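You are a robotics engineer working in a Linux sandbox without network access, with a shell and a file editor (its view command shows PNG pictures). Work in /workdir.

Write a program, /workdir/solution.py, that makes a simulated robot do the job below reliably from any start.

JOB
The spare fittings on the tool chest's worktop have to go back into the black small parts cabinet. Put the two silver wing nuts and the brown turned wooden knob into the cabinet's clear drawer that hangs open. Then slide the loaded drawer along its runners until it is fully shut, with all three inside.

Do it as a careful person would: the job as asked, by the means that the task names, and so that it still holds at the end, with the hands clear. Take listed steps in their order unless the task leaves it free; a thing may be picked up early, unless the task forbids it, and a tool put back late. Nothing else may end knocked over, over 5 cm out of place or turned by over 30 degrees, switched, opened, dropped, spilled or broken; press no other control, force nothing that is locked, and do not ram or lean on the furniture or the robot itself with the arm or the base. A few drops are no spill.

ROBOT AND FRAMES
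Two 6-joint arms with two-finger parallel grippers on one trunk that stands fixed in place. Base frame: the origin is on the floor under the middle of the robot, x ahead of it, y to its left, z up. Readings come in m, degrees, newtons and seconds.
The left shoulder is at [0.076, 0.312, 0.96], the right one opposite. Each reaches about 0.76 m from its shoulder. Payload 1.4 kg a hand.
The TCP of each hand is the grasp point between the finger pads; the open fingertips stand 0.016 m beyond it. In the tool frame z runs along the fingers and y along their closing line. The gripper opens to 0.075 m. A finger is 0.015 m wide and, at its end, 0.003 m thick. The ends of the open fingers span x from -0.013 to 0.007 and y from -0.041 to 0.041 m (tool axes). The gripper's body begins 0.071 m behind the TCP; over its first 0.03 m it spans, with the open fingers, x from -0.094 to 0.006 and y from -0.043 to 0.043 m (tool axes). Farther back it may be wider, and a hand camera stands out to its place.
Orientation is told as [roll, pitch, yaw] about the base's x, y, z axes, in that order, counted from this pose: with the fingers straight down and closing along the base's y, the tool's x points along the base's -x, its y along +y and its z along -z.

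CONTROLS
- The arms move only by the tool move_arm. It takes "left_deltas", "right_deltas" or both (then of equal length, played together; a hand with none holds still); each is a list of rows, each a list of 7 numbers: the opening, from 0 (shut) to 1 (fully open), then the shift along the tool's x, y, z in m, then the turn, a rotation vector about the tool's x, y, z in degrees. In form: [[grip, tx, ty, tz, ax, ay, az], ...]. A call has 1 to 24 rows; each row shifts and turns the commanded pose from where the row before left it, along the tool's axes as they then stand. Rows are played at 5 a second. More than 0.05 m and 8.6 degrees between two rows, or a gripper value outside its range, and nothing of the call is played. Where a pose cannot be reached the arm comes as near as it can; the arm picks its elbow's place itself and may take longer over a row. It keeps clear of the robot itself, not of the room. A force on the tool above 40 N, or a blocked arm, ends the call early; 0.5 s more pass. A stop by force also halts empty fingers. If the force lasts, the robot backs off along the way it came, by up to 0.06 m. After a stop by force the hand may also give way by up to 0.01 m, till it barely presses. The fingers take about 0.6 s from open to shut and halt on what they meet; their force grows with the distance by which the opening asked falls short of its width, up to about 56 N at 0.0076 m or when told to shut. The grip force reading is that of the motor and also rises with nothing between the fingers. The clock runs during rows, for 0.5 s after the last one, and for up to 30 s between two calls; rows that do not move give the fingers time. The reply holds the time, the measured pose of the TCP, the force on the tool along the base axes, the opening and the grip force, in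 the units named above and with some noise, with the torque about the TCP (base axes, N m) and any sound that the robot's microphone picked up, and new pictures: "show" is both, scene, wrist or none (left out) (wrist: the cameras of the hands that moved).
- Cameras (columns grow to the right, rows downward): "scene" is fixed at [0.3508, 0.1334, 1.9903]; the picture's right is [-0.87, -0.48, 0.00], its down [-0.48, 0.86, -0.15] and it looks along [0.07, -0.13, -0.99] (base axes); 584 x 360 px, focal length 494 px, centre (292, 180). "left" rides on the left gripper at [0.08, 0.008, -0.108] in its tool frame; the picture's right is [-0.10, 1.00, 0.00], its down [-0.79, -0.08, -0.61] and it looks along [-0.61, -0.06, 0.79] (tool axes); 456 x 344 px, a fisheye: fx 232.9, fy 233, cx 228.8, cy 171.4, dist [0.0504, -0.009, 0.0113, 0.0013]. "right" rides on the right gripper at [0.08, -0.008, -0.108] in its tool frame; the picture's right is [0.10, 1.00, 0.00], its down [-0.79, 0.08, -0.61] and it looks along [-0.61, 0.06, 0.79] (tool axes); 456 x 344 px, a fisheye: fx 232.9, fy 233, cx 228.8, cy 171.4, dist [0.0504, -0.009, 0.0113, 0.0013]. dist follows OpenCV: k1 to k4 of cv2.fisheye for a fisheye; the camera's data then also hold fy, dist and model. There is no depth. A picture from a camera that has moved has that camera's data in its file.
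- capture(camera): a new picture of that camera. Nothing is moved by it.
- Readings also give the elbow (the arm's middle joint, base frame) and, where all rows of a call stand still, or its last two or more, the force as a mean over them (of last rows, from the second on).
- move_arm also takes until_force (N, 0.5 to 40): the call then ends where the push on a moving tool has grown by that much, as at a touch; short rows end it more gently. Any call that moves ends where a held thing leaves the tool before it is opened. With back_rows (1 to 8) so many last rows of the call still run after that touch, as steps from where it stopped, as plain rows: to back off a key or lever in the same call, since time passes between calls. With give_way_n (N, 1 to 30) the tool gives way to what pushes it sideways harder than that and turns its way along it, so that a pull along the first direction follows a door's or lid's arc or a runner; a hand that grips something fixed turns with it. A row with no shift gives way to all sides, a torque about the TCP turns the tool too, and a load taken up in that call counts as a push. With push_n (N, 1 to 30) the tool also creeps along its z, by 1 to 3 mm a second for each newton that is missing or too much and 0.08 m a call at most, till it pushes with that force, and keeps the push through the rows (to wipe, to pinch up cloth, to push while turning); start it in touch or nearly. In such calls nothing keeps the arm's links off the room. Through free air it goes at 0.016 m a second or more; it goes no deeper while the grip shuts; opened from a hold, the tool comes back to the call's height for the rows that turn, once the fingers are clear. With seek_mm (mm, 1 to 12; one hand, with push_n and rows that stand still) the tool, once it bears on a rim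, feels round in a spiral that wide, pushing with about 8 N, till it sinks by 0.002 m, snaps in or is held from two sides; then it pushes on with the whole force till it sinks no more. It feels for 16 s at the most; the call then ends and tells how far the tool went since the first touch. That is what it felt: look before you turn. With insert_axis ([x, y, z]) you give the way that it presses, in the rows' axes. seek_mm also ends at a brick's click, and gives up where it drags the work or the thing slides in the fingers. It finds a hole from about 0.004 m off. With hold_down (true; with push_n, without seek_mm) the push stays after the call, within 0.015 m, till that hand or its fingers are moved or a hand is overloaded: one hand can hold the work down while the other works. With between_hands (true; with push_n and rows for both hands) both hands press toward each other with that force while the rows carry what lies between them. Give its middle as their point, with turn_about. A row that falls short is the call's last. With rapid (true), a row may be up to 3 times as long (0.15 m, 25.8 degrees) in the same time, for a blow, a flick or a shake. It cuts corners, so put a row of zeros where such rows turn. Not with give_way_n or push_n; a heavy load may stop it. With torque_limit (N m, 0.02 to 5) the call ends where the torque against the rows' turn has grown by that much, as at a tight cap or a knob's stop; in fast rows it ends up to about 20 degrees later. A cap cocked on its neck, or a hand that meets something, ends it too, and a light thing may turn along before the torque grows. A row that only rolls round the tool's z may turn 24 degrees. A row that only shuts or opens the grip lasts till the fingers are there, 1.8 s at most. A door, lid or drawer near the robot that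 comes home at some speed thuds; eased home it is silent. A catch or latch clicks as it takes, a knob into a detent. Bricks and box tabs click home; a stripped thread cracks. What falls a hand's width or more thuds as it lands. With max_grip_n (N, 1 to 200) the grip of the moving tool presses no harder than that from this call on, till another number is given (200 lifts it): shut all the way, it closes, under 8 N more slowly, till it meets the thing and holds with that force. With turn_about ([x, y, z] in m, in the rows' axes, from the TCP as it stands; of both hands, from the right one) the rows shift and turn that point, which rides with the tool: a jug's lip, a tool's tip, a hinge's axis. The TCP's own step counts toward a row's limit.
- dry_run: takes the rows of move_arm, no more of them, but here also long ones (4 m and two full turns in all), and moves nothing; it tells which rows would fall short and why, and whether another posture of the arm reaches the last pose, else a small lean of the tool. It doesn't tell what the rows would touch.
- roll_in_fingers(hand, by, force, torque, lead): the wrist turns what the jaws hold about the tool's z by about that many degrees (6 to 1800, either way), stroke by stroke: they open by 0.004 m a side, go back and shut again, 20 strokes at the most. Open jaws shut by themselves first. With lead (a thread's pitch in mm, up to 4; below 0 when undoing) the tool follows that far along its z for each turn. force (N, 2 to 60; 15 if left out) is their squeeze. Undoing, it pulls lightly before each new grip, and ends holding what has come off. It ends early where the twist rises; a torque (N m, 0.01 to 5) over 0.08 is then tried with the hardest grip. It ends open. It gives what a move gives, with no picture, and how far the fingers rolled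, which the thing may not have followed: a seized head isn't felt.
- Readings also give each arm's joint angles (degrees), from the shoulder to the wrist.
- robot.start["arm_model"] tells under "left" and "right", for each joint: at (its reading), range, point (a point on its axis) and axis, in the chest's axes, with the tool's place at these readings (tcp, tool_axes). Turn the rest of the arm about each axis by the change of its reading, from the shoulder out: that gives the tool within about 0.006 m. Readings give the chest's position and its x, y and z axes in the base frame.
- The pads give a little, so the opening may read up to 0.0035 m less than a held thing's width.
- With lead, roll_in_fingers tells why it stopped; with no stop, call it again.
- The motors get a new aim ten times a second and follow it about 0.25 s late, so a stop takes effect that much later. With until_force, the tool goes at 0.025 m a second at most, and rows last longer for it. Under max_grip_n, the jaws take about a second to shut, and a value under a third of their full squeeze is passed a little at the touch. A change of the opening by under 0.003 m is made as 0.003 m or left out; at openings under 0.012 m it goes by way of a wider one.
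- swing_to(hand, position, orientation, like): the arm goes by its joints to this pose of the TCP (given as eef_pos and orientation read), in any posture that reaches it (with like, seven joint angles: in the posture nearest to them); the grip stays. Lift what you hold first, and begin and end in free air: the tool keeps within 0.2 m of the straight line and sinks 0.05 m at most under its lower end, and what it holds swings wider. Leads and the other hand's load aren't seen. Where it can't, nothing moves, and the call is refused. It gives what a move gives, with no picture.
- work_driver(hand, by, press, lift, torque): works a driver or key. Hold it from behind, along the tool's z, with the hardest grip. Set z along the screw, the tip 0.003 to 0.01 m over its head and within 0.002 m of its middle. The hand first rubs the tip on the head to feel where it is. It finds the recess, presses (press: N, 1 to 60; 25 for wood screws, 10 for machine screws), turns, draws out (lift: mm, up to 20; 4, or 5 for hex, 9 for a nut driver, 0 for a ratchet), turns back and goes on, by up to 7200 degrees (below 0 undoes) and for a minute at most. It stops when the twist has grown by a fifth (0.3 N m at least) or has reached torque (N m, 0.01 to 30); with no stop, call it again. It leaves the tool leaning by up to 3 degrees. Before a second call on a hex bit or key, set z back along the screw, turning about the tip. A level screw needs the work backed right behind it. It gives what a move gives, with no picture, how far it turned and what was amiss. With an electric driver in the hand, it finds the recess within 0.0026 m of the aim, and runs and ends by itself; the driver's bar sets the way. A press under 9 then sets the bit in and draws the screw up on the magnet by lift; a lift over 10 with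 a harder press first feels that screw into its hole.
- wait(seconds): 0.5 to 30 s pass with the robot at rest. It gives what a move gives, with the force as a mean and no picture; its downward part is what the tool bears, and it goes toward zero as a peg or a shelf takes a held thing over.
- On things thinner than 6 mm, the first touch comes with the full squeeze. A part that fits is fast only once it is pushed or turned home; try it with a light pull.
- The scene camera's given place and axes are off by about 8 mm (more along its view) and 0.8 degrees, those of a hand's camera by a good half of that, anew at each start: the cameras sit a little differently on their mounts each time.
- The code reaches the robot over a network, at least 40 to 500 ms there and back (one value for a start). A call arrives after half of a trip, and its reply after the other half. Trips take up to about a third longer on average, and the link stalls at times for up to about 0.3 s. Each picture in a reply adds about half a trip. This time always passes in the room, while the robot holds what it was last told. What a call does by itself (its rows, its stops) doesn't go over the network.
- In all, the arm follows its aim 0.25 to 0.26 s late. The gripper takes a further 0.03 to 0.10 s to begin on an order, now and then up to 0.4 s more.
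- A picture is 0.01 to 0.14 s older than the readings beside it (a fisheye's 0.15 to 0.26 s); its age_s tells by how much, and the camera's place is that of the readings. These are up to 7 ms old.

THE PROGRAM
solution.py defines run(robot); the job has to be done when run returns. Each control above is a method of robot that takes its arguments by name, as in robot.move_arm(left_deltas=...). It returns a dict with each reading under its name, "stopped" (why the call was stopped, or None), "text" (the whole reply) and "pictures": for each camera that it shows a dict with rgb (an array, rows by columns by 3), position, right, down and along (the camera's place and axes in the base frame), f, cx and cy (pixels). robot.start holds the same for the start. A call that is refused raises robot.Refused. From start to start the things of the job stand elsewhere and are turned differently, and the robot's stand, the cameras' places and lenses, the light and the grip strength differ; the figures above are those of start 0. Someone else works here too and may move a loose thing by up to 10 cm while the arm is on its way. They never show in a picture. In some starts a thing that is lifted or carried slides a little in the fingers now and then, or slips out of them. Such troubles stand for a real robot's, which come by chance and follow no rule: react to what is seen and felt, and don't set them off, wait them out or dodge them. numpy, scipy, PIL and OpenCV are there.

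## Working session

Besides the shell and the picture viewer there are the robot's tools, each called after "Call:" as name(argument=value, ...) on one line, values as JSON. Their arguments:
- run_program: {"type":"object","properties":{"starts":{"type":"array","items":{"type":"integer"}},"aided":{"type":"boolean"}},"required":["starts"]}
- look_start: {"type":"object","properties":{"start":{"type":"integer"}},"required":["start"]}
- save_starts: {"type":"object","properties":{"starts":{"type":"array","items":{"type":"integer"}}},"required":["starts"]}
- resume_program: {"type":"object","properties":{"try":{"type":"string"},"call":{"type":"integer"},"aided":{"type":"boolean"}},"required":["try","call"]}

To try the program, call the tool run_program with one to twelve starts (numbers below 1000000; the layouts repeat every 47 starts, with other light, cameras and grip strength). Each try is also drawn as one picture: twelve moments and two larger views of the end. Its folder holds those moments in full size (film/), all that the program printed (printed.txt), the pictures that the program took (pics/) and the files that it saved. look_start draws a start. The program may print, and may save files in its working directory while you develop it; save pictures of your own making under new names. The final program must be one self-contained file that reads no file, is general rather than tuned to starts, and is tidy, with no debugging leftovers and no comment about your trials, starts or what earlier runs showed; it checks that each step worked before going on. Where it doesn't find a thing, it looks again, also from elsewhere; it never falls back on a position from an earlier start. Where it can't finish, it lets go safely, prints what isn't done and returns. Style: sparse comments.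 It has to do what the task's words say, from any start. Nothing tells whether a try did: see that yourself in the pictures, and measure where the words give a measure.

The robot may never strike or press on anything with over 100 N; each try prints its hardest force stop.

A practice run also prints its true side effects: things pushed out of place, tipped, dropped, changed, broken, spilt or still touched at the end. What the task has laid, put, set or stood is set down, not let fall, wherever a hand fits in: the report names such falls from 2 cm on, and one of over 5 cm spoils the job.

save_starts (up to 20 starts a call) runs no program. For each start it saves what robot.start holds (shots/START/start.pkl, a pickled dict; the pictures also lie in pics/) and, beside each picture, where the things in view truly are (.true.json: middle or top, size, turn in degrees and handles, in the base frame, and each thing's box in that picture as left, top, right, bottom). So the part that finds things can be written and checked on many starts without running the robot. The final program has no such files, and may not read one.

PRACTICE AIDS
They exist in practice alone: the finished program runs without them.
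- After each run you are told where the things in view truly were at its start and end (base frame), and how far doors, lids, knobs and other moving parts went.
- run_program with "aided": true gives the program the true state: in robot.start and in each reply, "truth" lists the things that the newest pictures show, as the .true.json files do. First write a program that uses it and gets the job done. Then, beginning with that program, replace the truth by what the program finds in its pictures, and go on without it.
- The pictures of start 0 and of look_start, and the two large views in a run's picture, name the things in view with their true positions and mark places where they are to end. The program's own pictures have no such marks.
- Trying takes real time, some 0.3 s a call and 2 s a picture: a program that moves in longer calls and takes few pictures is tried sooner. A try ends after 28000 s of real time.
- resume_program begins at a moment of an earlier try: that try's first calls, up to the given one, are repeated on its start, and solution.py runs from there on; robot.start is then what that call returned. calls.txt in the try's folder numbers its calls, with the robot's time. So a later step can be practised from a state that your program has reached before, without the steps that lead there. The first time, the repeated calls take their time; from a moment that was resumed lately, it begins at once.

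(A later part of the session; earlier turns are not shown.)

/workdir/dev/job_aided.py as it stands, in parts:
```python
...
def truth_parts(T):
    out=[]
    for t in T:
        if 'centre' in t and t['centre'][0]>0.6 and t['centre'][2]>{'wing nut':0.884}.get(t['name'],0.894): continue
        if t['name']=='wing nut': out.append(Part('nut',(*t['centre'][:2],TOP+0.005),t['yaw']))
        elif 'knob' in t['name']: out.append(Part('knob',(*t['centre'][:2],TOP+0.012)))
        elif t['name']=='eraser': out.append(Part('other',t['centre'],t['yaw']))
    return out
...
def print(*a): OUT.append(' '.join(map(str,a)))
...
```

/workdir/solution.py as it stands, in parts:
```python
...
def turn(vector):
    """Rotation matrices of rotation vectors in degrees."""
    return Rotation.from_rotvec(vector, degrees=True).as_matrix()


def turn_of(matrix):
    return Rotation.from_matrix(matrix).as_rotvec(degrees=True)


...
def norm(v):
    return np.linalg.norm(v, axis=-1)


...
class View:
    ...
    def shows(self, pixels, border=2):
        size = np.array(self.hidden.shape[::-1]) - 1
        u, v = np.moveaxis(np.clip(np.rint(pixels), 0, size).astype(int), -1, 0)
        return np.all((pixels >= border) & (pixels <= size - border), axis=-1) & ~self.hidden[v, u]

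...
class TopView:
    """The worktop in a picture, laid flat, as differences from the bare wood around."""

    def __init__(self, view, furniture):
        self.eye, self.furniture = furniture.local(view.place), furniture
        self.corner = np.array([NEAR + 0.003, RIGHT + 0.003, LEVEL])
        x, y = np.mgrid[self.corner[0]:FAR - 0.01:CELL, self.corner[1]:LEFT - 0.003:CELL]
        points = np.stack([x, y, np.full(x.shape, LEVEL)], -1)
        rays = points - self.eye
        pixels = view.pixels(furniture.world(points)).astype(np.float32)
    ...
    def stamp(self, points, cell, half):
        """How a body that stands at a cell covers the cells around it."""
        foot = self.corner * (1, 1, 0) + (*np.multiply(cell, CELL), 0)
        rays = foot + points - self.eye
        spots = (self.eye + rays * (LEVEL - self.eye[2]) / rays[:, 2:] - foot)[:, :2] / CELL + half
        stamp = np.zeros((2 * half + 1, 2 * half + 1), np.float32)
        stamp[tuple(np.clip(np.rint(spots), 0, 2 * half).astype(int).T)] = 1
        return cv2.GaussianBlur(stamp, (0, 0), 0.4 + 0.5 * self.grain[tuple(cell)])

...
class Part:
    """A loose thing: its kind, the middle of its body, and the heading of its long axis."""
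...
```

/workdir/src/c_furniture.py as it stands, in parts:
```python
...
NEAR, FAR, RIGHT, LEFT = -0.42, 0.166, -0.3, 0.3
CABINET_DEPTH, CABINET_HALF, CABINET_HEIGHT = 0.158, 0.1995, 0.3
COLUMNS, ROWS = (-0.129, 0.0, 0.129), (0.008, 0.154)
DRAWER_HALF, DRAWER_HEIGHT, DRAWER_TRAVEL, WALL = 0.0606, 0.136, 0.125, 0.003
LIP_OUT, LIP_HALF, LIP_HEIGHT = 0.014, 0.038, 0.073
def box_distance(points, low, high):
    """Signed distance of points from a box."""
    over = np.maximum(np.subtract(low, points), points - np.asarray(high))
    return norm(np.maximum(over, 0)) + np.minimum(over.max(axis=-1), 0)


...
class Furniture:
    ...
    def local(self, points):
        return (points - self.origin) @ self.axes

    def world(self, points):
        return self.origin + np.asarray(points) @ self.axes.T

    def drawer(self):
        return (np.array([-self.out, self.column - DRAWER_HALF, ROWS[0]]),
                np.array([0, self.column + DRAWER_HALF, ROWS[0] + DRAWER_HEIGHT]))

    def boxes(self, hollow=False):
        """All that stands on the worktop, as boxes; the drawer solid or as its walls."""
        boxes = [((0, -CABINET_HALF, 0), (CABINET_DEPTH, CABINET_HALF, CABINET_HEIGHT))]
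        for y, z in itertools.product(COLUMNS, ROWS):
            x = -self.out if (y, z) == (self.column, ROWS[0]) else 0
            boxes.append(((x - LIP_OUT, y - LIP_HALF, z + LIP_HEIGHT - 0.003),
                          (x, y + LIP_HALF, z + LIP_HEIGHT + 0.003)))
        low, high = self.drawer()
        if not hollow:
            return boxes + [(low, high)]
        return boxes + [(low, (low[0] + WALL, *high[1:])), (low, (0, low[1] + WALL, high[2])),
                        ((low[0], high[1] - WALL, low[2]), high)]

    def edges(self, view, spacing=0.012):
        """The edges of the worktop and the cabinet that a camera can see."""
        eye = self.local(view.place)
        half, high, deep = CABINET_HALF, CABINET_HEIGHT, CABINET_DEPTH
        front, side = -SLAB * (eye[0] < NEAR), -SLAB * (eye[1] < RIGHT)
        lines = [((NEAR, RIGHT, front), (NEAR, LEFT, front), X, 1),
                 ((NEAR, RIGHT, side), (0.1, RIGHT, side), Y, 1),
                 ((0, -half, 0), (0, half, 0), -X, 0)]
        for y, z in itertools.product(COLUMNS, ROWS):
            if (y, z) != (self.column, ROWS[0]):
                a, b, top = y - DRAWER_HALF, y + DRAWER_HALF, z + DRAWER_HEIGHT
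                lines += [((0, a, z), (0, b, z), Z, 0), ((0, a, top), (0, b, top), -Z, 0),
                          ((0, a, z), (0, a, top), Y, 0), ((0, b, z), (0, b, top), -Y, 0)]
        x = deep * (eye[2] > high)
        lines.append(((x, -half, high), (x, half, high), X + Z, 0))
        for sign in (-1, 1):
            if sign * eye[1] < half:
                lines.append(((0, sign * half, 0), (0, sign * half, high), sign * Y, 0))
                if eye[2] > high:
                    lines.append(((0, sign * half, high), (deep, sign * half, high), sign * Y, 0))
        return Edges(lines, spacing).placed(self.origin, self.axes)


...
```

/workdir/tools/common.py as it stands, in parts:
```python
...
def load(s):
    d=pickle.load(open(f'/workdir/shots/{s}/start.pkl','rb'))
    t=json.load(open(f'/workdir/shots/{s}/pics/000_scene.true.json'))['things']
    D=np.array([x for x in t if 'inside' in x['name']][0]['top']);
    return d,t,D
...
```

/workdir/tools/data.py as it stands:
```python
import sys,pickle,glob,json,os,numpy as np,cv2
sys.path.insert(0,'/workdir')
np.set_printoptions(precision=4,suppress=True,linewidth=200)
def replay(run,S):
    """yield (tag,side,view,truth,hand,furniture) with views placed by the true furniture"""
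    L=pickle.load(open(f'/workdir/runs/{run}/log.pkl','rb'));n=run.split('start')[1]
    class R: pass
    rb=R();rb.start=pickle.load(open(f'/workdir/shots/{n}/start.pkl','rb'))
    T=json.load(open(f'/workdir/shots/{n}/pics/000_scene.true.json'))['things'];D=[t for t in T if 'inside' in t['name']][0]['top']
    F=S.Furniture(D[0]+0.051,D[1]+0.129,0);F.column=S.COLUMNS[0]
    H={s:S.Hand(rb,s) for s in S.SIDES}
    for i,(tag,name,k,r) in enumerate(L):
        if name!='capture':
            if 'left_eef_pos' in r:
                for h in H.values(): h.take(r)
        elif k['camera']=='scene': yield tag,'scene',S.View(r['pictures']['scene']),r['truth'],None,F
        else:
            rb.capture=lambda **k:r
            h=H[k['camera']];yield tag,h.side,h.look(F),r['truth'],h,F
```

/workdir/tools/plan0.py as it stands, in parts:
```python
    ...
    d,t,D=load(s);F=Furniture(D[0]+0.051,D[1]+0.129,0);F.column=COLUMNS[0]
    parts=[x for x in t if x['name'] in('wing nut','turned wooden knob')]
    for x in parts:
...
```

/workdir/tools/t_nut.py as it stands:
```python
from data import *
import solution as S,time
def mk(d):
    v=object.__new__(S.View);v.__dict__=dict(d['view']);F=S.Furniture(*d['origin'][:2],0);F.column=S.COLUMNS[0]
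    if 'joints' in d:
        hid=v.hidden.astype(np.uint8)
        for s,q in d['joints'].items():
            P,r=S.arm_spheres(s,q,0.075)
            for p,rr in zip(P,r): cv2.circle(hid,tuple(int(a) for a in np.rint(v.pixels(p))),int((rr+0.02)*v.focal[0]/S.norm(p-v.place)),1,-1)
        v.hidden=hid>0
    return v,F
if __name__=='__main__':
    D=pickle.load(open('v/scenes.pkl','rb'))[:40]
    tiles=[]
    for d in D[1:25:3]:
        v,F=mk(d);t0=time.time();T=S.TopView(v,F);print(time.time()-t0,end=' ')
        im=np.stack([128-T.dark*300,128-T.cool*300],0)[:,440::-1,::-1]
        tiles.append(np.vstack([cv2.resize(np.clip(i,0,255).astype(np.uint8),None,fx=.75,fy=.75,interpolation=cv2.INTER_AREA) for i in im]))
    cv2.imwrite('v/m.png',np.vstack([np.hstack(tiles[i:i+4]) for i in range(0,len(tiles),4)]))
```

View /workdir/v/m.png

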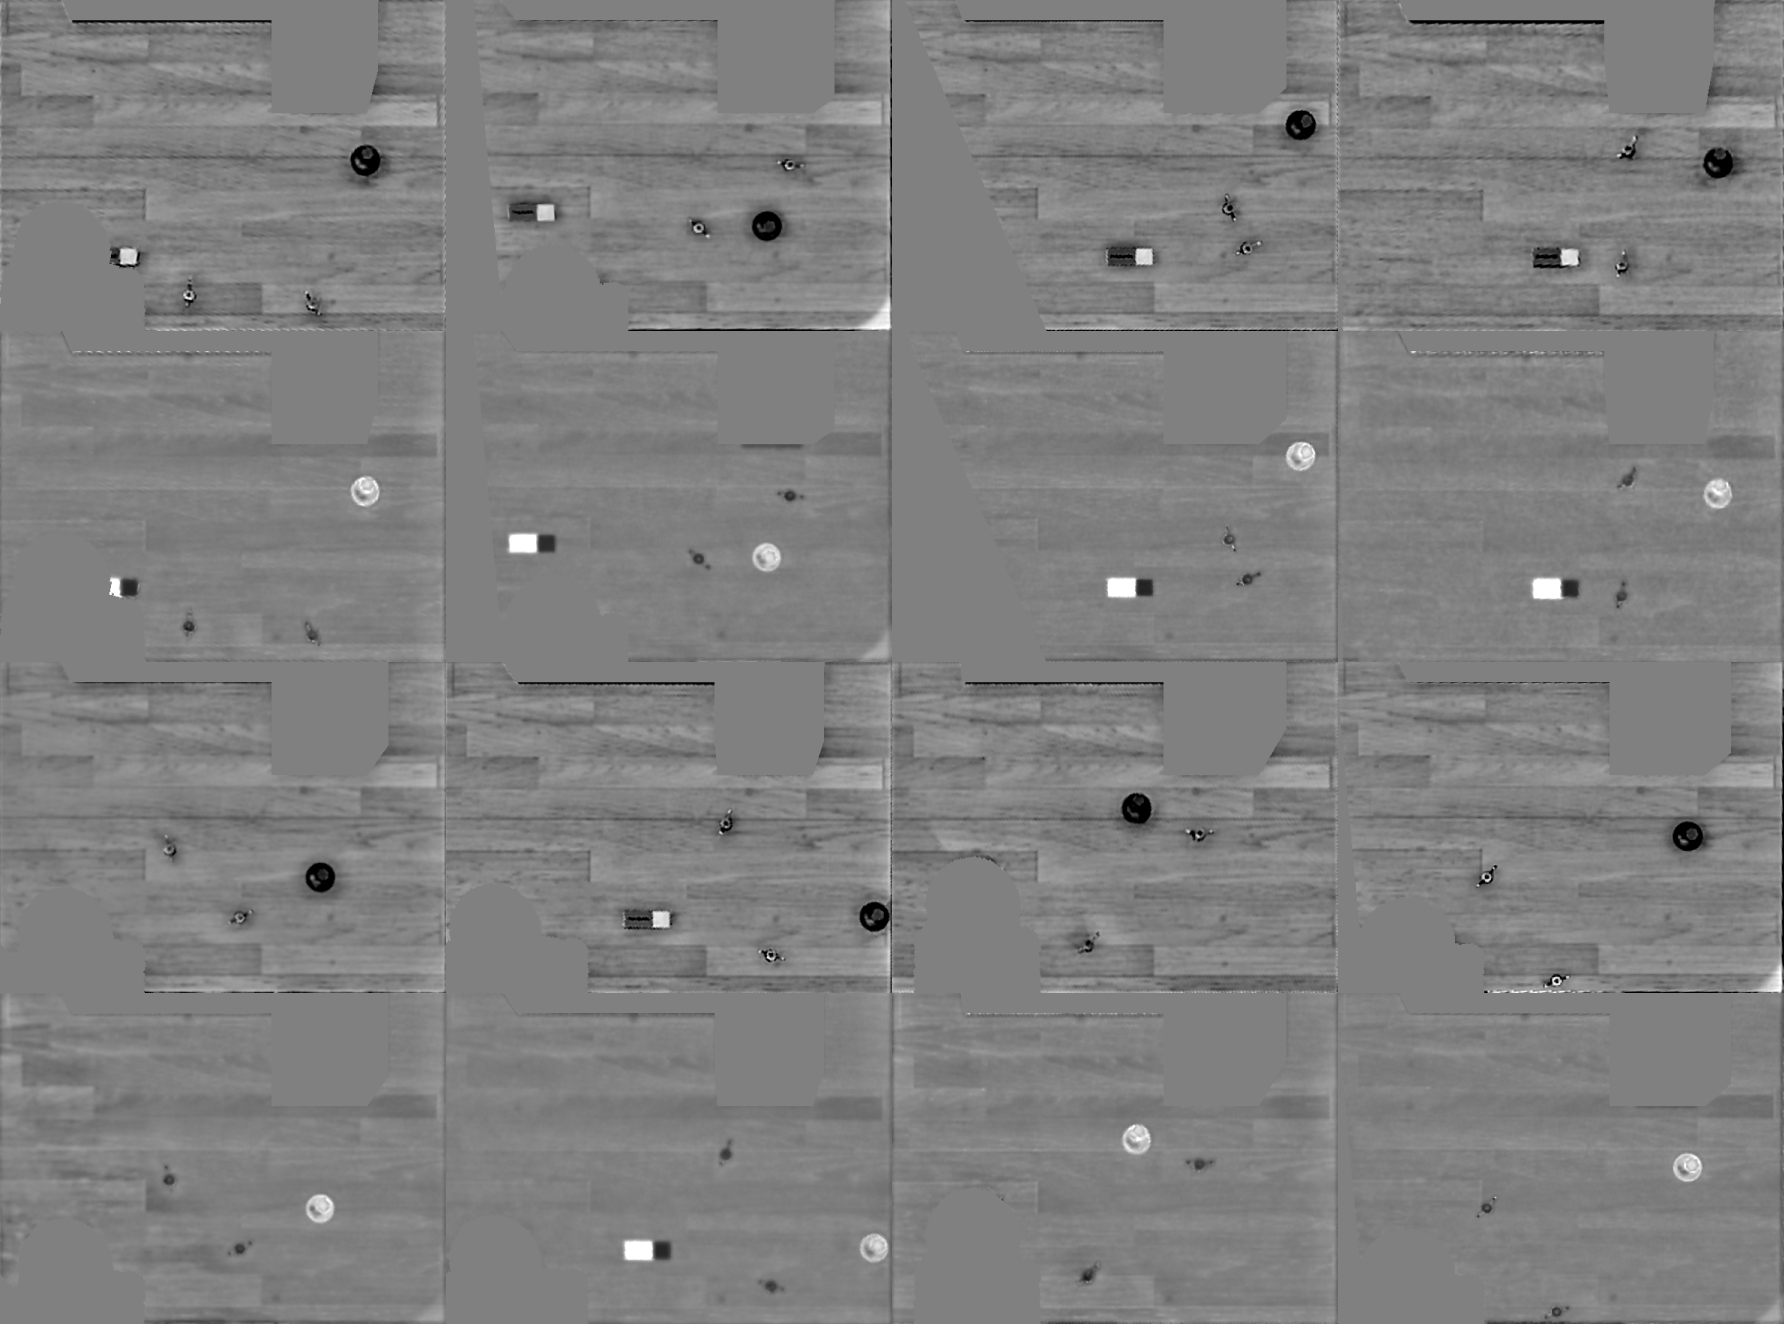

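```bash
cd /workdir && cat > src/c_see.py <<'E'
CELL, LEVEL = 0.001, 0.008


def disc(radius, z, step=0.0008):
    x, y = np.mgrid[-radius:radius:step, -radius:radius:step].reshape(2, -1) + step / 2
    return np.column_stack([x, y, np.full(len(x), z)])[np.hypot(x, y) < radius]


def nut_shapes():
    """For each way a wing nut can lie, the points that shine grey from above; its wings along x."""
    boss = np.vstack([disc(0.006 - z / 8, z) for z in np.linspace(0, 0.008, 9)])
    wing = np.vstack([disc(0.004, y)[:, [0, 2, 1]] + (0.005 + s, 0, 0.005 + s)
                      for s in np.linspace(0, 0.01, 6) for y in (-0.001, 0, 0.001)])
    wings = np.vstack([wing, wing * (-1, 1, 1)])
    out, up = np.abs(wings[:, 0]), wings[:, 2]
    ridge = wings[(up - out > 0.0045) | (up + out > 0.034)]
    lying = np.vstack([boss, wings]) @ turn(96 * X).T + (0, 0.006, 0.005)
    return {True: np.vstack([ridge, disc(0.005, 0.008)]), False: lying[lying[:, 2] > 0.002]}


def knob_shapes():
    """The knob standing on its head, and lying with its stem along x."""
    head = [disc(0.02 * np.cos(a), 0.0125 * np.sin(a)) for a in np.linspace(-1.3, 1.3, 9)]
    knob = np.vstack(head + [disc(0.0075, z) for z in np.linspace(0.012, 0.0265, 6)])
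    return {True: knob + 0.0125 * Z, False: knob @ turn(116.5 * Y).T + 0.0187 * Z}


SHAPES = {"nut": nut_shapes(), "knob": knob_shapes()}


def round_kernel(size):
    return cv2.getStructuringElement(cv2.MORPH_ELLIPSE, (size, size))


class TopView:
    """The worktop in a picture, laid flat, as differences from the bare wood around."""

    def __init__(self, view, furniture):
        self.eye, self.furniture = furniture.local(view.place), furniture
        self.corner = np.array([NEAR, RIGHT, LEVEL])
        x, y = np.mgrid[NEAR:FAR:CELL, RIGHT:LEFT:CELL]
        points = np.stack([x, y, np.full(x.shape, LEVEL)], -1)
        rays = points - self.eye
        pixels = view.pixels(furniture.world(points)).astype(np.float32)
        self.grain = norm(rays) / view.focal[0] / CELL
        self.shown = view.shows(pixels) & (norm(rays[..., :2]) < -2 * rays[..., 2])
        x, y = np.moveaxis(points + rays * LEVEL / -rays[..., 2:], -1, 0)[:2]
        bare = self.shown & (x > NEAR) & (x < FAR) & (y > RIGHT) & (y < LEFT)
        for low, high in furniture.solids():
            with np.errstate(divide="ignore", invalid="ignore"):
                near, far = (np.multiply(low, (1, 1, 0)) - self.eye) / rays, (high - self.eye) / rays
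            bare &= np.minimum(near, far).max(axis=-1) > np.minimum(np.maximum(near, far).min(axis=-1), 1.2)
        inside = cv2.distanceTransform(np.pad(bare, 1).astype(np.uint8), cv2.DIST_L2, 5)[1:-1, 1:-1]
        self.seen = inside > 2 + 1.3 * self.grain
        self.logs = np.log(cv2.remap(view.rgb, pixels, None, cv2.INTER_LINEAR).astype(np.float32) + 12)
        red, green, blue = np.moveaxis(self.logs - self.wood(), -1, 0) * self.seen
        self.dark, self.cool, self.red = -(red + green + blue) / 3, blue - red, red - green

    def wood(self):
        seen, logs = self.seen[::2, ::2, None].astype(np.float32), self.logs[::2, ::2]
        filler = np.median(logs[self.seen[::2, ::2]], axis=0) if seen.any() else np.zeros(3)
        seen *= np.abs(logs - filler).max(axis=-1, keepdims=True) < 0.6
        for _ in range(2):
            weight = cv2.GaussianBlur(seen, (0, 0), 12)[..., None]
            around = (cv2.GaussianBlur(logs * seen, (0, 0), 12) + 0.01 * filler) / (weight + 0.01)
            levels = np.clip((np.where(seen, logs, around) - 3.4) * 115, 0, 255).astype(np.uint8)
            wood = cv2.medianBlur(levels, 41).astype(np.float32) / 115 + 3.4
            seen = (self.seen[::2, ::2] & (np.abs(logs - wood).max(axis=-1) < 0.25))[..., None].astype(np.float32)
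        return cv2.resize(cv2.blur(wood, (5, 5)), self.seen.shape[::-1])

    def place(self, cell):
        return self.furniture.world(self.corner + (*np.multiply(cell, CELL), 0))

    def cell(self, place):
        return np.rint((self.furniture.local(place) - self.corner)[:2] / CELL).astype(int)

    def patch(self, image, cell, half):
        return cv2.getRectSubPix(np.pad(image.astype(np.float32), 1), (2 * half + 1,) * 2,
                                 (float(cell[1]) + 1, float(cell[0]) + 1))

    def stamp(self, points, cell, half):
        """How a body that stands at a cell covers the cells around it."""
        foot = np.append(self.corner[:2] + np.multiply(cell, CELL), 0)
        rays = foot + points - self.eye
        spots = (self.eye + rays * (LEVEL - self.eye[2]) / rays[:, 2:] - foot)[:, :2] / CELL + half
        stamp = np.zeros((2 * half + 1, 2 * half + 1), np.float32)
        stamp[tuple(np.clip(np.rint(spots), 0, 2 * half).astype(int).T)] = 1
        stamp = cv2.morphologyEx(stamp, cv2.MORPH_CLOSE, np.ones((3, 3)))
        return cv2.GaussianBlur(stamp, (0, 0), 0.4 + 0.5 * self.grain[tuple(cell)])

    def fit(self, kind, image, cell, half, reach):
        """The pose near a cell in which a nut or the knob is most like the image, scored from 0 to 1."""
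        image, seen = (self.patch(layer, cell, half + reach) for layer in (image, self.seen))
        window = round_kernel(2 * half + 1).astype(np.float32)
        energy = cv2.matchTemplate(image**2, window, cv2.TM_CCORR)
        best = None
        for upright, points in SHAPES[kind].items():
            span = 360 if not upright else 180 if kind == "nut" else 1
            for heading in range(0, span, 6 if upright else 15):
                stamp = self.stamp(points @ turn(heading * Z).T, cell, half)
                match = cv2.matchTemplate(image, stamp, cv2.TM_CCORR)
                size = cv2.matchTemplate(seen, stamp**2, cv2.TM_CCORR)
                score = match / np.sqrt(np.maximum(energy, 1e-3) * np.maximum(size, 0.7 * np.sum(stamp**2)))
                i = np.unravel_index(score.argmax(), score.shape)
                if best is None or score[i] - (0 if upright else 0.02) > best.score:
                    best = Part(kind, self.place(np.add(cell, i) - reach), heading + turn_of(self.furniture.axes)[2],
                                upright, score[i])
                    best.contrast = match[i] / max(size[i], 1)
                    best.grain = self.grain[tuple(cell)]
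                    best.seen = size[i] / np.sum(stamp**2)
        return best

    def things(self):
        found = []
        dark, cool, red = (cv2.GaussianBlur(layer, (0, 0), 1) for layer in (self.dark, self.cool, self.red))
        brown = (np.clip(dark / 0.25 - 0.5, 0, 1) * np.clip(red / 0.06 - 0.3, 0, 1)
                 * np.clip((2.6 * dark + cool) / 0.2 + 0.5, 0, 1))
        bulk = cv2.morphologyEx(((dark > 0.3) | (np.abs(cool) > 0.2)).astype(np.uint8), cv2.MORPH_CLOSE, round_kernel(7))
        bulk = cv2.morphologyEx(bulk, cv2.MORPH_OPEN, round_kernel(17))
        count, labels = cv2.connectedComponents(bulk)
        for label in range(1, count):
            cells = np.argwhere(labels == label)
            if brown[labels == label].mean() > 0.45:
                middle = cells[self.seen[tuple(cells.T)]]
                found.append(self.fit("knob", brown, middle[norm(middle - cells.mean(axis=0)).argmin()], 75, 30))
            else:
                middle, size, heading = cv2.minAreaRect(cells.astype(np.float32))
                found.append(Part("other", self.place(middle), heading + turn_of(self.furniture.axes)[2]))
                found[-1].half = np.multiply(size, CELL / 2)
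        free = cv2.dilate(bulk, round_kernel(9)) == 0
        grey = np.maximum(self.cool - 0.03, 0) * free
        spots = cv2.GaussianBlur(grey, (0, 0), 3.5) - cv2.GaussianBlur(grey, (0, 0), 10)
        peaks = (spots == cv2.dilate(spots, round_kernel(31))) & (spots > 0.012) & self.seen
        for cell in sorted(np.argwhere(peaks), key=lambda c: -spots[tuple(c)])[:6]:
            nut = self.fit("nut", grey, cell, 36, 12)
            nut.spot = spots[tuple(cell)]
            nut.rough = self.patch(self.dark - cv2.GaussianBlur(self.dark, (0, 0), 4), self.cell(nut.place), 8).std()
            nut.dark = self.patch(self.dark, self.cell(nut.place), 8).mean()
            found.append(nut)
        return found


E
python3 - <<'E'
s=open('/workdir/src/c_furniture.py').read()
s=s.replace('''    def boxes(self, hollow=False):
        """All that stands on the worktop, as boxes; the drawer solid or as its walls."""
        boxes = [((0, -CABINET_HALF, 0), (CABINET_DEPTH, CABINET_HALF, CABINET_HEIGHT))]
''','''    def solids(self):
        cabinet = np.array([0, -CABINET_HALF, 0]), np.array([CABINET_DEPTH, CABINET_HALF, CABINET_HEIGHT])
        return [cabinet] if self.column is None else [cabinet, self.drawer()]

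    def boxes(self, hollow=False):
        """All that stands on the worktop, as boxes; the drawer solid or as its walls."""
        boxes = self.solids()[:1]
''')
open('/workdir/src/c_furniture.py','w').write(s)
E
cat src/[a-f]_*.py dev/job_aided.py > solution.py; cat > tools/t_see.py <<'E'
from t_nut import *
from multiprocessing import Pool
KIND={'wing nut':'nut','turned wooden knob':'knob','eraser':'other'}
def one(a):
    i,d=a;v,F=mk(d);t0=time.time();T=S.TopView(v,F);found=T.things();dt=time.time()-t0
    truth=[t for t in d['truth'] if t['name'] in KIND and t['centre'][2]<0.895 and S.box_distance(F.local(np.array(t['centre']))+0.01*S.Z,*F.drawer())>0 and t['centre'][0]<F.origin[0]+0.0]
    rows=[];used=set()
    for p in found:
        m=[(S.norm(p.place[:2]-t['centre'][:2]),k) for k,t in enumerate(truth) if KIND[t['name']]==p.kind]
        r=dict(i=i,run=d['run'],tag=d['tag'],side=d['side'],dt=dt,**p.__dict__);r['true']=bool(m and min(m)[0]<0.016)
        if r['true']:
            t=truth[min(m)[1]];used.add(min(m)[1]);r['err']=p.place[:2]-t['centre'][:2];r['dyaw']=(p.heading-t['yaw']+90)%180-90;r['z']=t['centre'][2]
        rows.append(r)
    for k,t in enumerate(truth):
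        c=T.cell(np.array(t['centre']))
        if k not in used and T.patch(T.seen,c,8).mean()>0.6: rows.append(dict(i=i,run=d['run'],tag=d['tag'],side=d['side'],kind='missed '+KIND[t['name']],true=False,place=np.array(t['centre']),seen=T.patch(T.seen,c,15).mean(),dt=dt))
    return rows
def dataset(files):
    D=sum((pickle.load(open(f,'rb')) for f in files),[])
    return [d for d in D if d['side']=='scene' and 'joints' in d or d['tag'].startswith(('pre','near','survey','look'))and d['side']!='scene']
if __name__=='__main__':
    cv2.setNumThreads(1)
    D=dataset(sys.argv[1:])
    with Pool(2) as P: R=sum(P.map(one,list(enumerate(D))),[])
    pickle.dump(R,open('v/see.pkl','wb'));print('time',np.mean([r['dt'] for r in R]))
    for scene in (True,False):
        Q=[r for r in R if (r['side']=='scene')==scene];print('SCENE' if scene else 'WRIST')
        for kind in ('nut','knob'):
            for true in (True,False):
                A=[r for r in Q if r['kind']==kind and r['true']==true]
                if not A: continue
                print(kind,true,len(A),'lying',sum(not r['upright'] for r in A))
                for f in ('score','contrast','spot','rough','dark','seen'):
                    if f in A[0]: print('   ',f,np.percentile([r[f] for r in A],[0,2,10,50,90,98,100]).round(3))
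                if true: print('    err',np.percentile([S.norm(r['err'])*1000 for r in A],[50,90,98,100]).round(1),'yaw',np.percentile([abs(r['dyaw']) for r in A],[50,90,98,100]).round(0))
        print([(r['i'],r['kind'],r['place'][:2].round(2).tolist()) for r in Q if r['kind'].startswith('missed') or r['kind']=='other' and not r['true']])
E
python3 tools/t_see.py v/scenes.pkl v/d1.pkl
```

```text
time 0.6517523340432041
SCENE
nut True 117 lying 0
    score [0.739 0.756 0.813 0.866 0.901 0.922 0.936]
    contrast [0.105 0.13  0.169 0.211 0.247 0.267 0.287]
    spot [0.053 0.072 0.09  0.111 0.13  0.14  0.149]
    rough [0.07  0.084 0.11  0.17  0.24  0.294 0.321]
    dark [-0.016  0.014  0.079  0.147  0.221  0.252  0.275]
    seen [0.911 0.991 1.    1.    1.    1.    1.   ]
    err [2.2 4.2 5.1 5.4] yaw [ 2.  6. 17. 86.]
nut False 206 lying 100
    score [0.35  0.483 0.565 0.663 0.785 0.853 0.888]
    contrast [0.01  0.014 0.023 0.041 0.086 0.195 0.236]
    spot [0.012 0.012 0.013 0.015 0.027 0.045 0.112]
    rough [0.005 0.009 0.012 0.019 0.044 0.064 0.193]
    dark [-0.131 -0.123 -0.118 -0.056  0.021  0.06   0.162]
    seen [0.564 0.588 0.64  1.    1.    1.    1.   ]
knob True 60 lying 0
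    score [0.92  0.93  0.943 0.957 0.972 0.975 0.979]
    contrast [0.838 0.842 0.857 0.899 0.93  0.954 1.008]
    seen [0.871 0.994 1.    1.    1.    1.    1.   ]
    err [1.4 3.2 3.6 4.1] yaw [53. 85. 88. 88.]
[(1, 'other', [0.45, 0.24]), (30, 'other', [0.45, 0.33]), (51, 'other', [0.51, 0.37])]
WRIST
nut True 54 lying 5
    score [0.472 0.477 0.562 0.888 0.939 0.956 0.962]
    contrast [0.028 0.038 0.061 0.24  0.317 0.318 0.321]
    spot [0.013 0.024 0.044 0.141 0.171 0.175 0.183]
    rough [0.056 0.063 0.106 0.198 0.271 0.332 0.335]
    dark [0.042 0.048 0.106 0.221 0.319 0.336 0.45 ]
    seen [0.486 0.543 0.762 1.    1.    1.    1.   ]
    err [ 4.1 11.  14.8 15. ] yaw [ 3. 21. 47. 79.]
nut False 124 lying 66
    score [0.272 0.416 0.559 0.686 0.795 0.874 0.918]
    contrast [0.01  0.015 0.021 0.045 0.156 0.274 0.328]
    spot [0.012 0.013 0.014 0.022 0.067 0.116 0.139]
    rough [0.007 0.007 0.013 0.028 0.092 0.178 0.556]
    dark [-0.241 -0.18  -0.141 -0.06   0.071  0.104  0.813]
    seen [0.407 0.45  0.542 0.816 1.    1.    1.   ]
knob True 27 lying 5
    score [0.831 0.851 0.914 0.972 0.985 0.99  0.992]
    contrast [0.812 0.816 0.841 0.935 0.981 0.987 0.987]
    seen [0.63  0.656 0.698 1.    1.    1.    1.   ]
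    err [ 4.5 12.4 14.  15.1] yaw [51. 65. 78. 86.]
knob False 5 lying 4
    score [0.579 0.581 0.588 0.634 0.763 0.77  0.771]
    contrast [0.31  0.324 0.379 0.596 0.729 0.731 0.731]
    seen [0.361 0.368 0.393 0.583 0.726 0.793 0.81 ]
[(61, 'other', [0.36, 0.27]), (69, 'other', [0.51, 0.06]), (77, 'other', [0.56, 0.04]), (78, 'other', [0.73, -0.12]), (79, 'other', [0.38, -0.05]), (80, 'other', [0.45, 0.1]), (80, 'missed other', [0.45, 0.12]), (83, 'other', [0.46, 0.1]), (86, 'other', [0.47, 0.33]), (88, 'other', [0.55, 0.21]), (88, 'missed nut', [0.55, 0.21]), (89, 'other', [0.55, 0.21]), (89, 'missed nut', [0.55, 0.21]), (98, 'other', [0.45, 0.15]), (100, 'other', [0.45, 0.14]), (100, 'missed other', [0.45, 0.17])]
```

```bash
cd /workdir && cat > tools/v_see.py <<'E'
from t_see import *
def tile(d,place,half=45):
    v,F=mk(d);T=S.TopView(v,F);c=T.cell(place)
    rgb=np.stack([T.patch(np.exp(T.logs[...,k])-12,c,half) for k in range(3)],-1)
    g=[np.repeat((128-T.patch(l,c,half)*300)[...,None],3,-1) for l in (T.cool,)]
    im=np.clip(np.vstack([x[::-1,::-1] for x in [rgb]+g]),0,255).astype(np.uint8)
    return cv2.resize(im,None,fx=1.4,fy=1.4,interpolation=cv2.INTER_CUBIC)
def show(D,rows,cols=12):
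    tiles=[]
    for r in rows[:36]:
        t=np.ascontiguousarray(tile(D[r['i']],r['place']));cv2.putText(t,f"{r['i']} {r['kind'][:6]} {r.get('score',0):.2f}",(2,10),0,0.38,(255,0,0));cv2.putText(t,f"{r['tag'][:6]} {'T' if r['true'] else 'F'} {'' if r.get('upright',1) else 'ly'}",(2,140),0,0.38,(255,0,0));tiles.append(t)
    while len(tiles)%cols: tiles.append(tiles[0]*0)
    cv2.imwrite('v/m.png',np.vstack([np.hstack(tiles[i:i+cols]) for i in range(0,len(tiles),cols)])[...,::-1])
if __name__=='__main__':
    D=dataset(sys.argv[2:]);R=pickle.load(open('v/see.pkl','rb'));norm=S.norm
    rows=[r for r in R if eval(sys.argv[1])];print(len(rows));show(D,rows)
E
python3 tools/v_see.py "r['kind']=='nut' and (r['true'] and (r['score']<0.7 or norm(r['err'])>0.009 or not r['upright']) or not r['true'] and r['spot']>0.05) or r['kind']=='knob' and (not r['true'] or not r['upright']) or r['kind']=='missed nut'" v/scenes.pkl v/d1.pkl
```

```text
48
```

View /workdir/v/m.png

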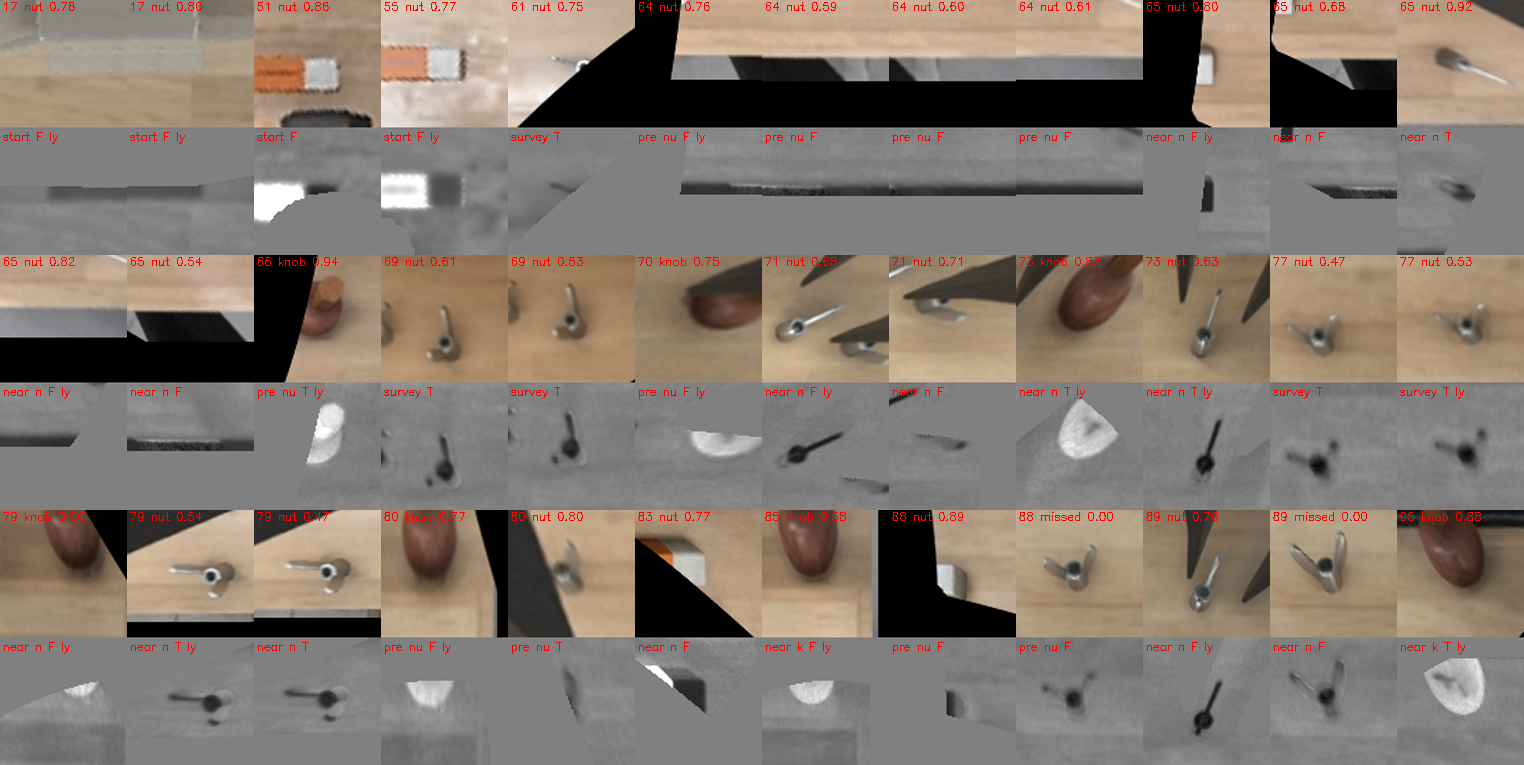

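```bash
cd /workdir && python3 - <<'E'
s=open('src/c_see.py').read()
i=s.index('        bulk = cv2.morphologyEx(((dark');j=s.index('        grey = np.maximum')
s=s[:i]+'''        odd = ((dark > 0.35) | (np.abs(cool) > 0.13)).astype(np.uint8)
        bulk = cv2.morphologyEx(cv2.morphologyEx(odd, cv2.MORPH_CLOSE, round_kernel(5)), cv2.MORPH_OPEN, round_kernel(15))
        count, labels = cv2.connectedComponents(bulk)
        for label in range(1, count):
            blob = labels == label
            cells = np.argwhere(blob)
            if brown[blob].mean() > 0.45:
                found.append(self.fit("knob", brown, cells[norm(cells - cells.mean(axis=0)).argmin()], 70, 30))
            elif len(cells) > 800 or cool[blob].mean() < 0:
                middle, size, heading = cv2.minAreaRect(cells.astype(np.float32))
                found.append(Part("other", self.place(middle), heading + turn_of(self.furniture.axes)[2]))
                found[-1].half = np.multiply(size, CELL / 2)
            else:
                bulk[blob] = 0
        free = cv2.dilate(bulk, round_kernel(9)) == 0
'''+s[j:]
s=s.replace("spots > 0.012","spots > 0.03").replace("for low, high in furniture.solids():","for low, high in furniture.solids():")
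open('src/c_see.py','w').write(s)
s=open('src/c_furniture.py').read()
print(s[s.index('    def solids'):s.index('    def edges')])
E
python3 - <<'E'
s=open('/workdir/src/c_see.py').read()
s=s.replace('''        for low, high in furniture.solids():
            with np.errstate(divide="ignore", invalid="ignore"):
                near, far = (np.multiply(low, (1, 1, 0)) - self.eye) / rays, (high - self.eye) / rays
            bare &= np.minimum(near, far).max(axis=-1) > np.minimum(np.maximum(near, far).min(axis=-1), 1.2)
''','''        rays = (rays + 1e-9).astype(np.float32)
        for low, high in furniture.solids():
            near, far = ((np.subtract(corner, self.eye)).astype(np.float32) / rays for corner in (low, high))
            bare &= np.minimum(near, far).max(axis=-1) > np.minimum(np.maximum(near, far).min(axis=-1), 1.05)
''')
open('/workdir/src/c_see.py','w').write(s)
s=open('/workdir/src/c_furniture.py').read()
i=s.index('    def solids');j=s.index('    def edges')
s=s[:i]+'''    def lip(self, column, row):
        x = -self.out if (column, row) == (self.column, ROWS[0]) else 0
        return ((x - LIP_OUT, column - LIP_HALF, row + LIP_HEIGHT - 0.003),
                (x, column + LIP_HALF, row + LIP_HEIGHT + 0.003))

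    def solids(self):
        cabinet = (0, -CABINET_HALF, 0), (CABINET_DEPTH, CABINET_HALF, CABINET_HEIGHT)
        return [cabinet] if self.column is None else [cabinet, self.lip(self.column, ROWS[0]), self.drawer()]

    def boxes(self, hollow=False):
        """All that stands on the worktop, as boxes; the drawer solid or as its walls."""
        boxes = self.solids()[:1] + [self.lip(y, z) for y in COLUMNS for z in ROWS]
        low, high = self.drawer()
        if not hollow:
            return boxes + [(low, high)]
        return boxes + [(low, (low[0] + WALL, *high[1:])), (low, (0, low[1] + WALL, high[2])),
                        ((low[0], high[1] - WALL, low[2]), high)]

'''+s[j:]
open('/workdir/src/c_furniture.py','w').write(s)
E
cat src/[a-f]_*.py dev/job_aided.py > solution.py; python3 tools/t_see.py v/scenes.pkl v/d1.pkl;  python3 tools/v_see.py "r['kind']=='nut' and (r['true'] and (r['score']<0.78 or norm(r['err'])>0.009 or not r['upright'] or abs(r['dyaw'])>15) or not r['true'] and r['score']>0.7 and r['seen']>0.75) or r['kind']=='missed nut'" v/scenes.pkl v/d1.pkl
```

```text
    def solids(self):
        cabinet = np.array([0, -CABINET_HALF, 0]), np.array([CABINET_DEPTH, CABINET_HALF, CABINET_HEIGHT])
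        return [cabinet] if self.column is None else [cabinet, self.drawer()]

    def boxes(self, hollow=False):
        """All that stands on the worktop, as boxes; the drawer solid or as its walls."""
        boxes = self.solids()[:1]
        for y, z in itertools.product(COLUMNS, ROWS):
            x = -self.out if (y, z) == (self.column, ROWS[0]) else 0
            boxes.append(((x - LIP_OUT, y - LIP_HALF, z + LIP_HEIGHT - 0.003),
                          (x, y + LIP_HALF, z + LIP_HEIGHT + 0.003)))
        low, high = self.drawer()
        if not hollow:
            return boxes + [(low, high)]
        return boxes + [(low, (low[0] + WALL, *high[1:])), (low, (0, low[1] + WALL, high[2])),
                        ((low[0], high[1] - WALL, low[2]), high)]


time 0.48015889967226916
SCENE
nut True 117 lying 1
    score [0.739 0.756 0.813 0.866 0.901 0.922 0.936]
    contrast [0.104 0.12  0.168 0.211 0.247 0.267 0.287]
    spot [0.051 0.072 0.09  0.111 0.13  0.14  0.149]
    rough [0.07  0.084 0.11  0.17  0.24  0.294 0.321]
    dark [-0.016  0.014  0.079  0.147  0.221  0.252  0.272]
    seen [0.889 0.979 1.    1.    1.    1.    1.   ]
    err [2.2 4.  5.1 5.4] yaw [ 2.  5. 17. 86.]
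nut False 11 lying 4
    score [0.66  0.662 0.674 0.769 0.828 0.84  0.843]
    contrast [0.037 0.043 0.071 0.199 0.236 0.266 0.274]
    spot [0.03  0.03  0.031 0.038 0.111 0.136 0.142]
    rough [0.012 0.013 0.019 0.054 0.131 0.18  0.193]
    dark [-0.237 -0.208 -0.094 -0.045 -0.02   0.125  0.162]
    seen [0.692 0.693 0.696 0.753 0.875 0.975 1.   ]
knob True 60 lying 0
    score [0.92  0.93  0.943 0.957 0.972 0.975 0.979]
    contrast [0.839 0.842 0.856 0.899 0.93  0.955 1.008]
    seen [0.87  0.994 1.    1.    1.    1.    1.   ]
    err [1.4 3.2 3.6 4.1] yaw [53. 85. 88. 88.]
[]
WRIST
nut True 52 lying 4
    score [0.601 0.628 0.749 0.895 0.939 0.956 0.962]
    contrast [0.089 0.093 0.133 0.244 0.317 0.318 0.321]
    spot [0.043 0.047 0.075 0.147 0.173 0.18  0.183]
    rough [0.056 0.093 0.128 0.206 0.278 0.333 0.335]
    dark [0.042 0.048 0.113 0.237 0.336 0.45  0.461]
    seen [0.542 0.674 0.978 1.    1.    1.    1.   ]
    err [ 4.1  9.9 12.  14. ] yaw [ 3. 18. 25. 47.]
nut False 42 lying 25
    score [0.376 0.493 0.539 0.685 0.833 0.891 0.898]
    contrast [0.046 0.051 0.068 0.115 0.258 0.31  0.328]
    spot [0.031 0.031 0.032 0.05  0.111 0.14  0.142]
    rough [0.012 0.012 0.016 0.056 0.185 0.482 0.556]
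    dark [-0.218 -0.207 -0.174 -0.001  0.155  0.541  0.813]
    seen [0.477 0.554 0.628 0.719 1.    1.    1.   ]
knob True 27 lying 4
    score [0.84  0.855 0.912 0.971 0.986 0.988 0.988]
    contrast [0.814 0.827 0.845 0.932 0.978 0.984 0.985]
    seen [0.581 0.607 0.691 1.    1.    1.    1.   ]
    err [ 5.1 12.8 14.1 15.1] yaw [51. 65. 78. 86.]
knob False 4 lying 4
    score [0.582 0.584 0.593 0.687 0.765 0.768 0.769]
    contrast [0.486 0.489 0.504 0.662 0.781 0.782 0.783]
    seen [0.404 0.406 0.417 0.499 0.557 0.559 0.56 ]
[(80, 'missed other', [0.45, 0.12]), (105, 'missed nut', [0.54, 0.06])]
32
```

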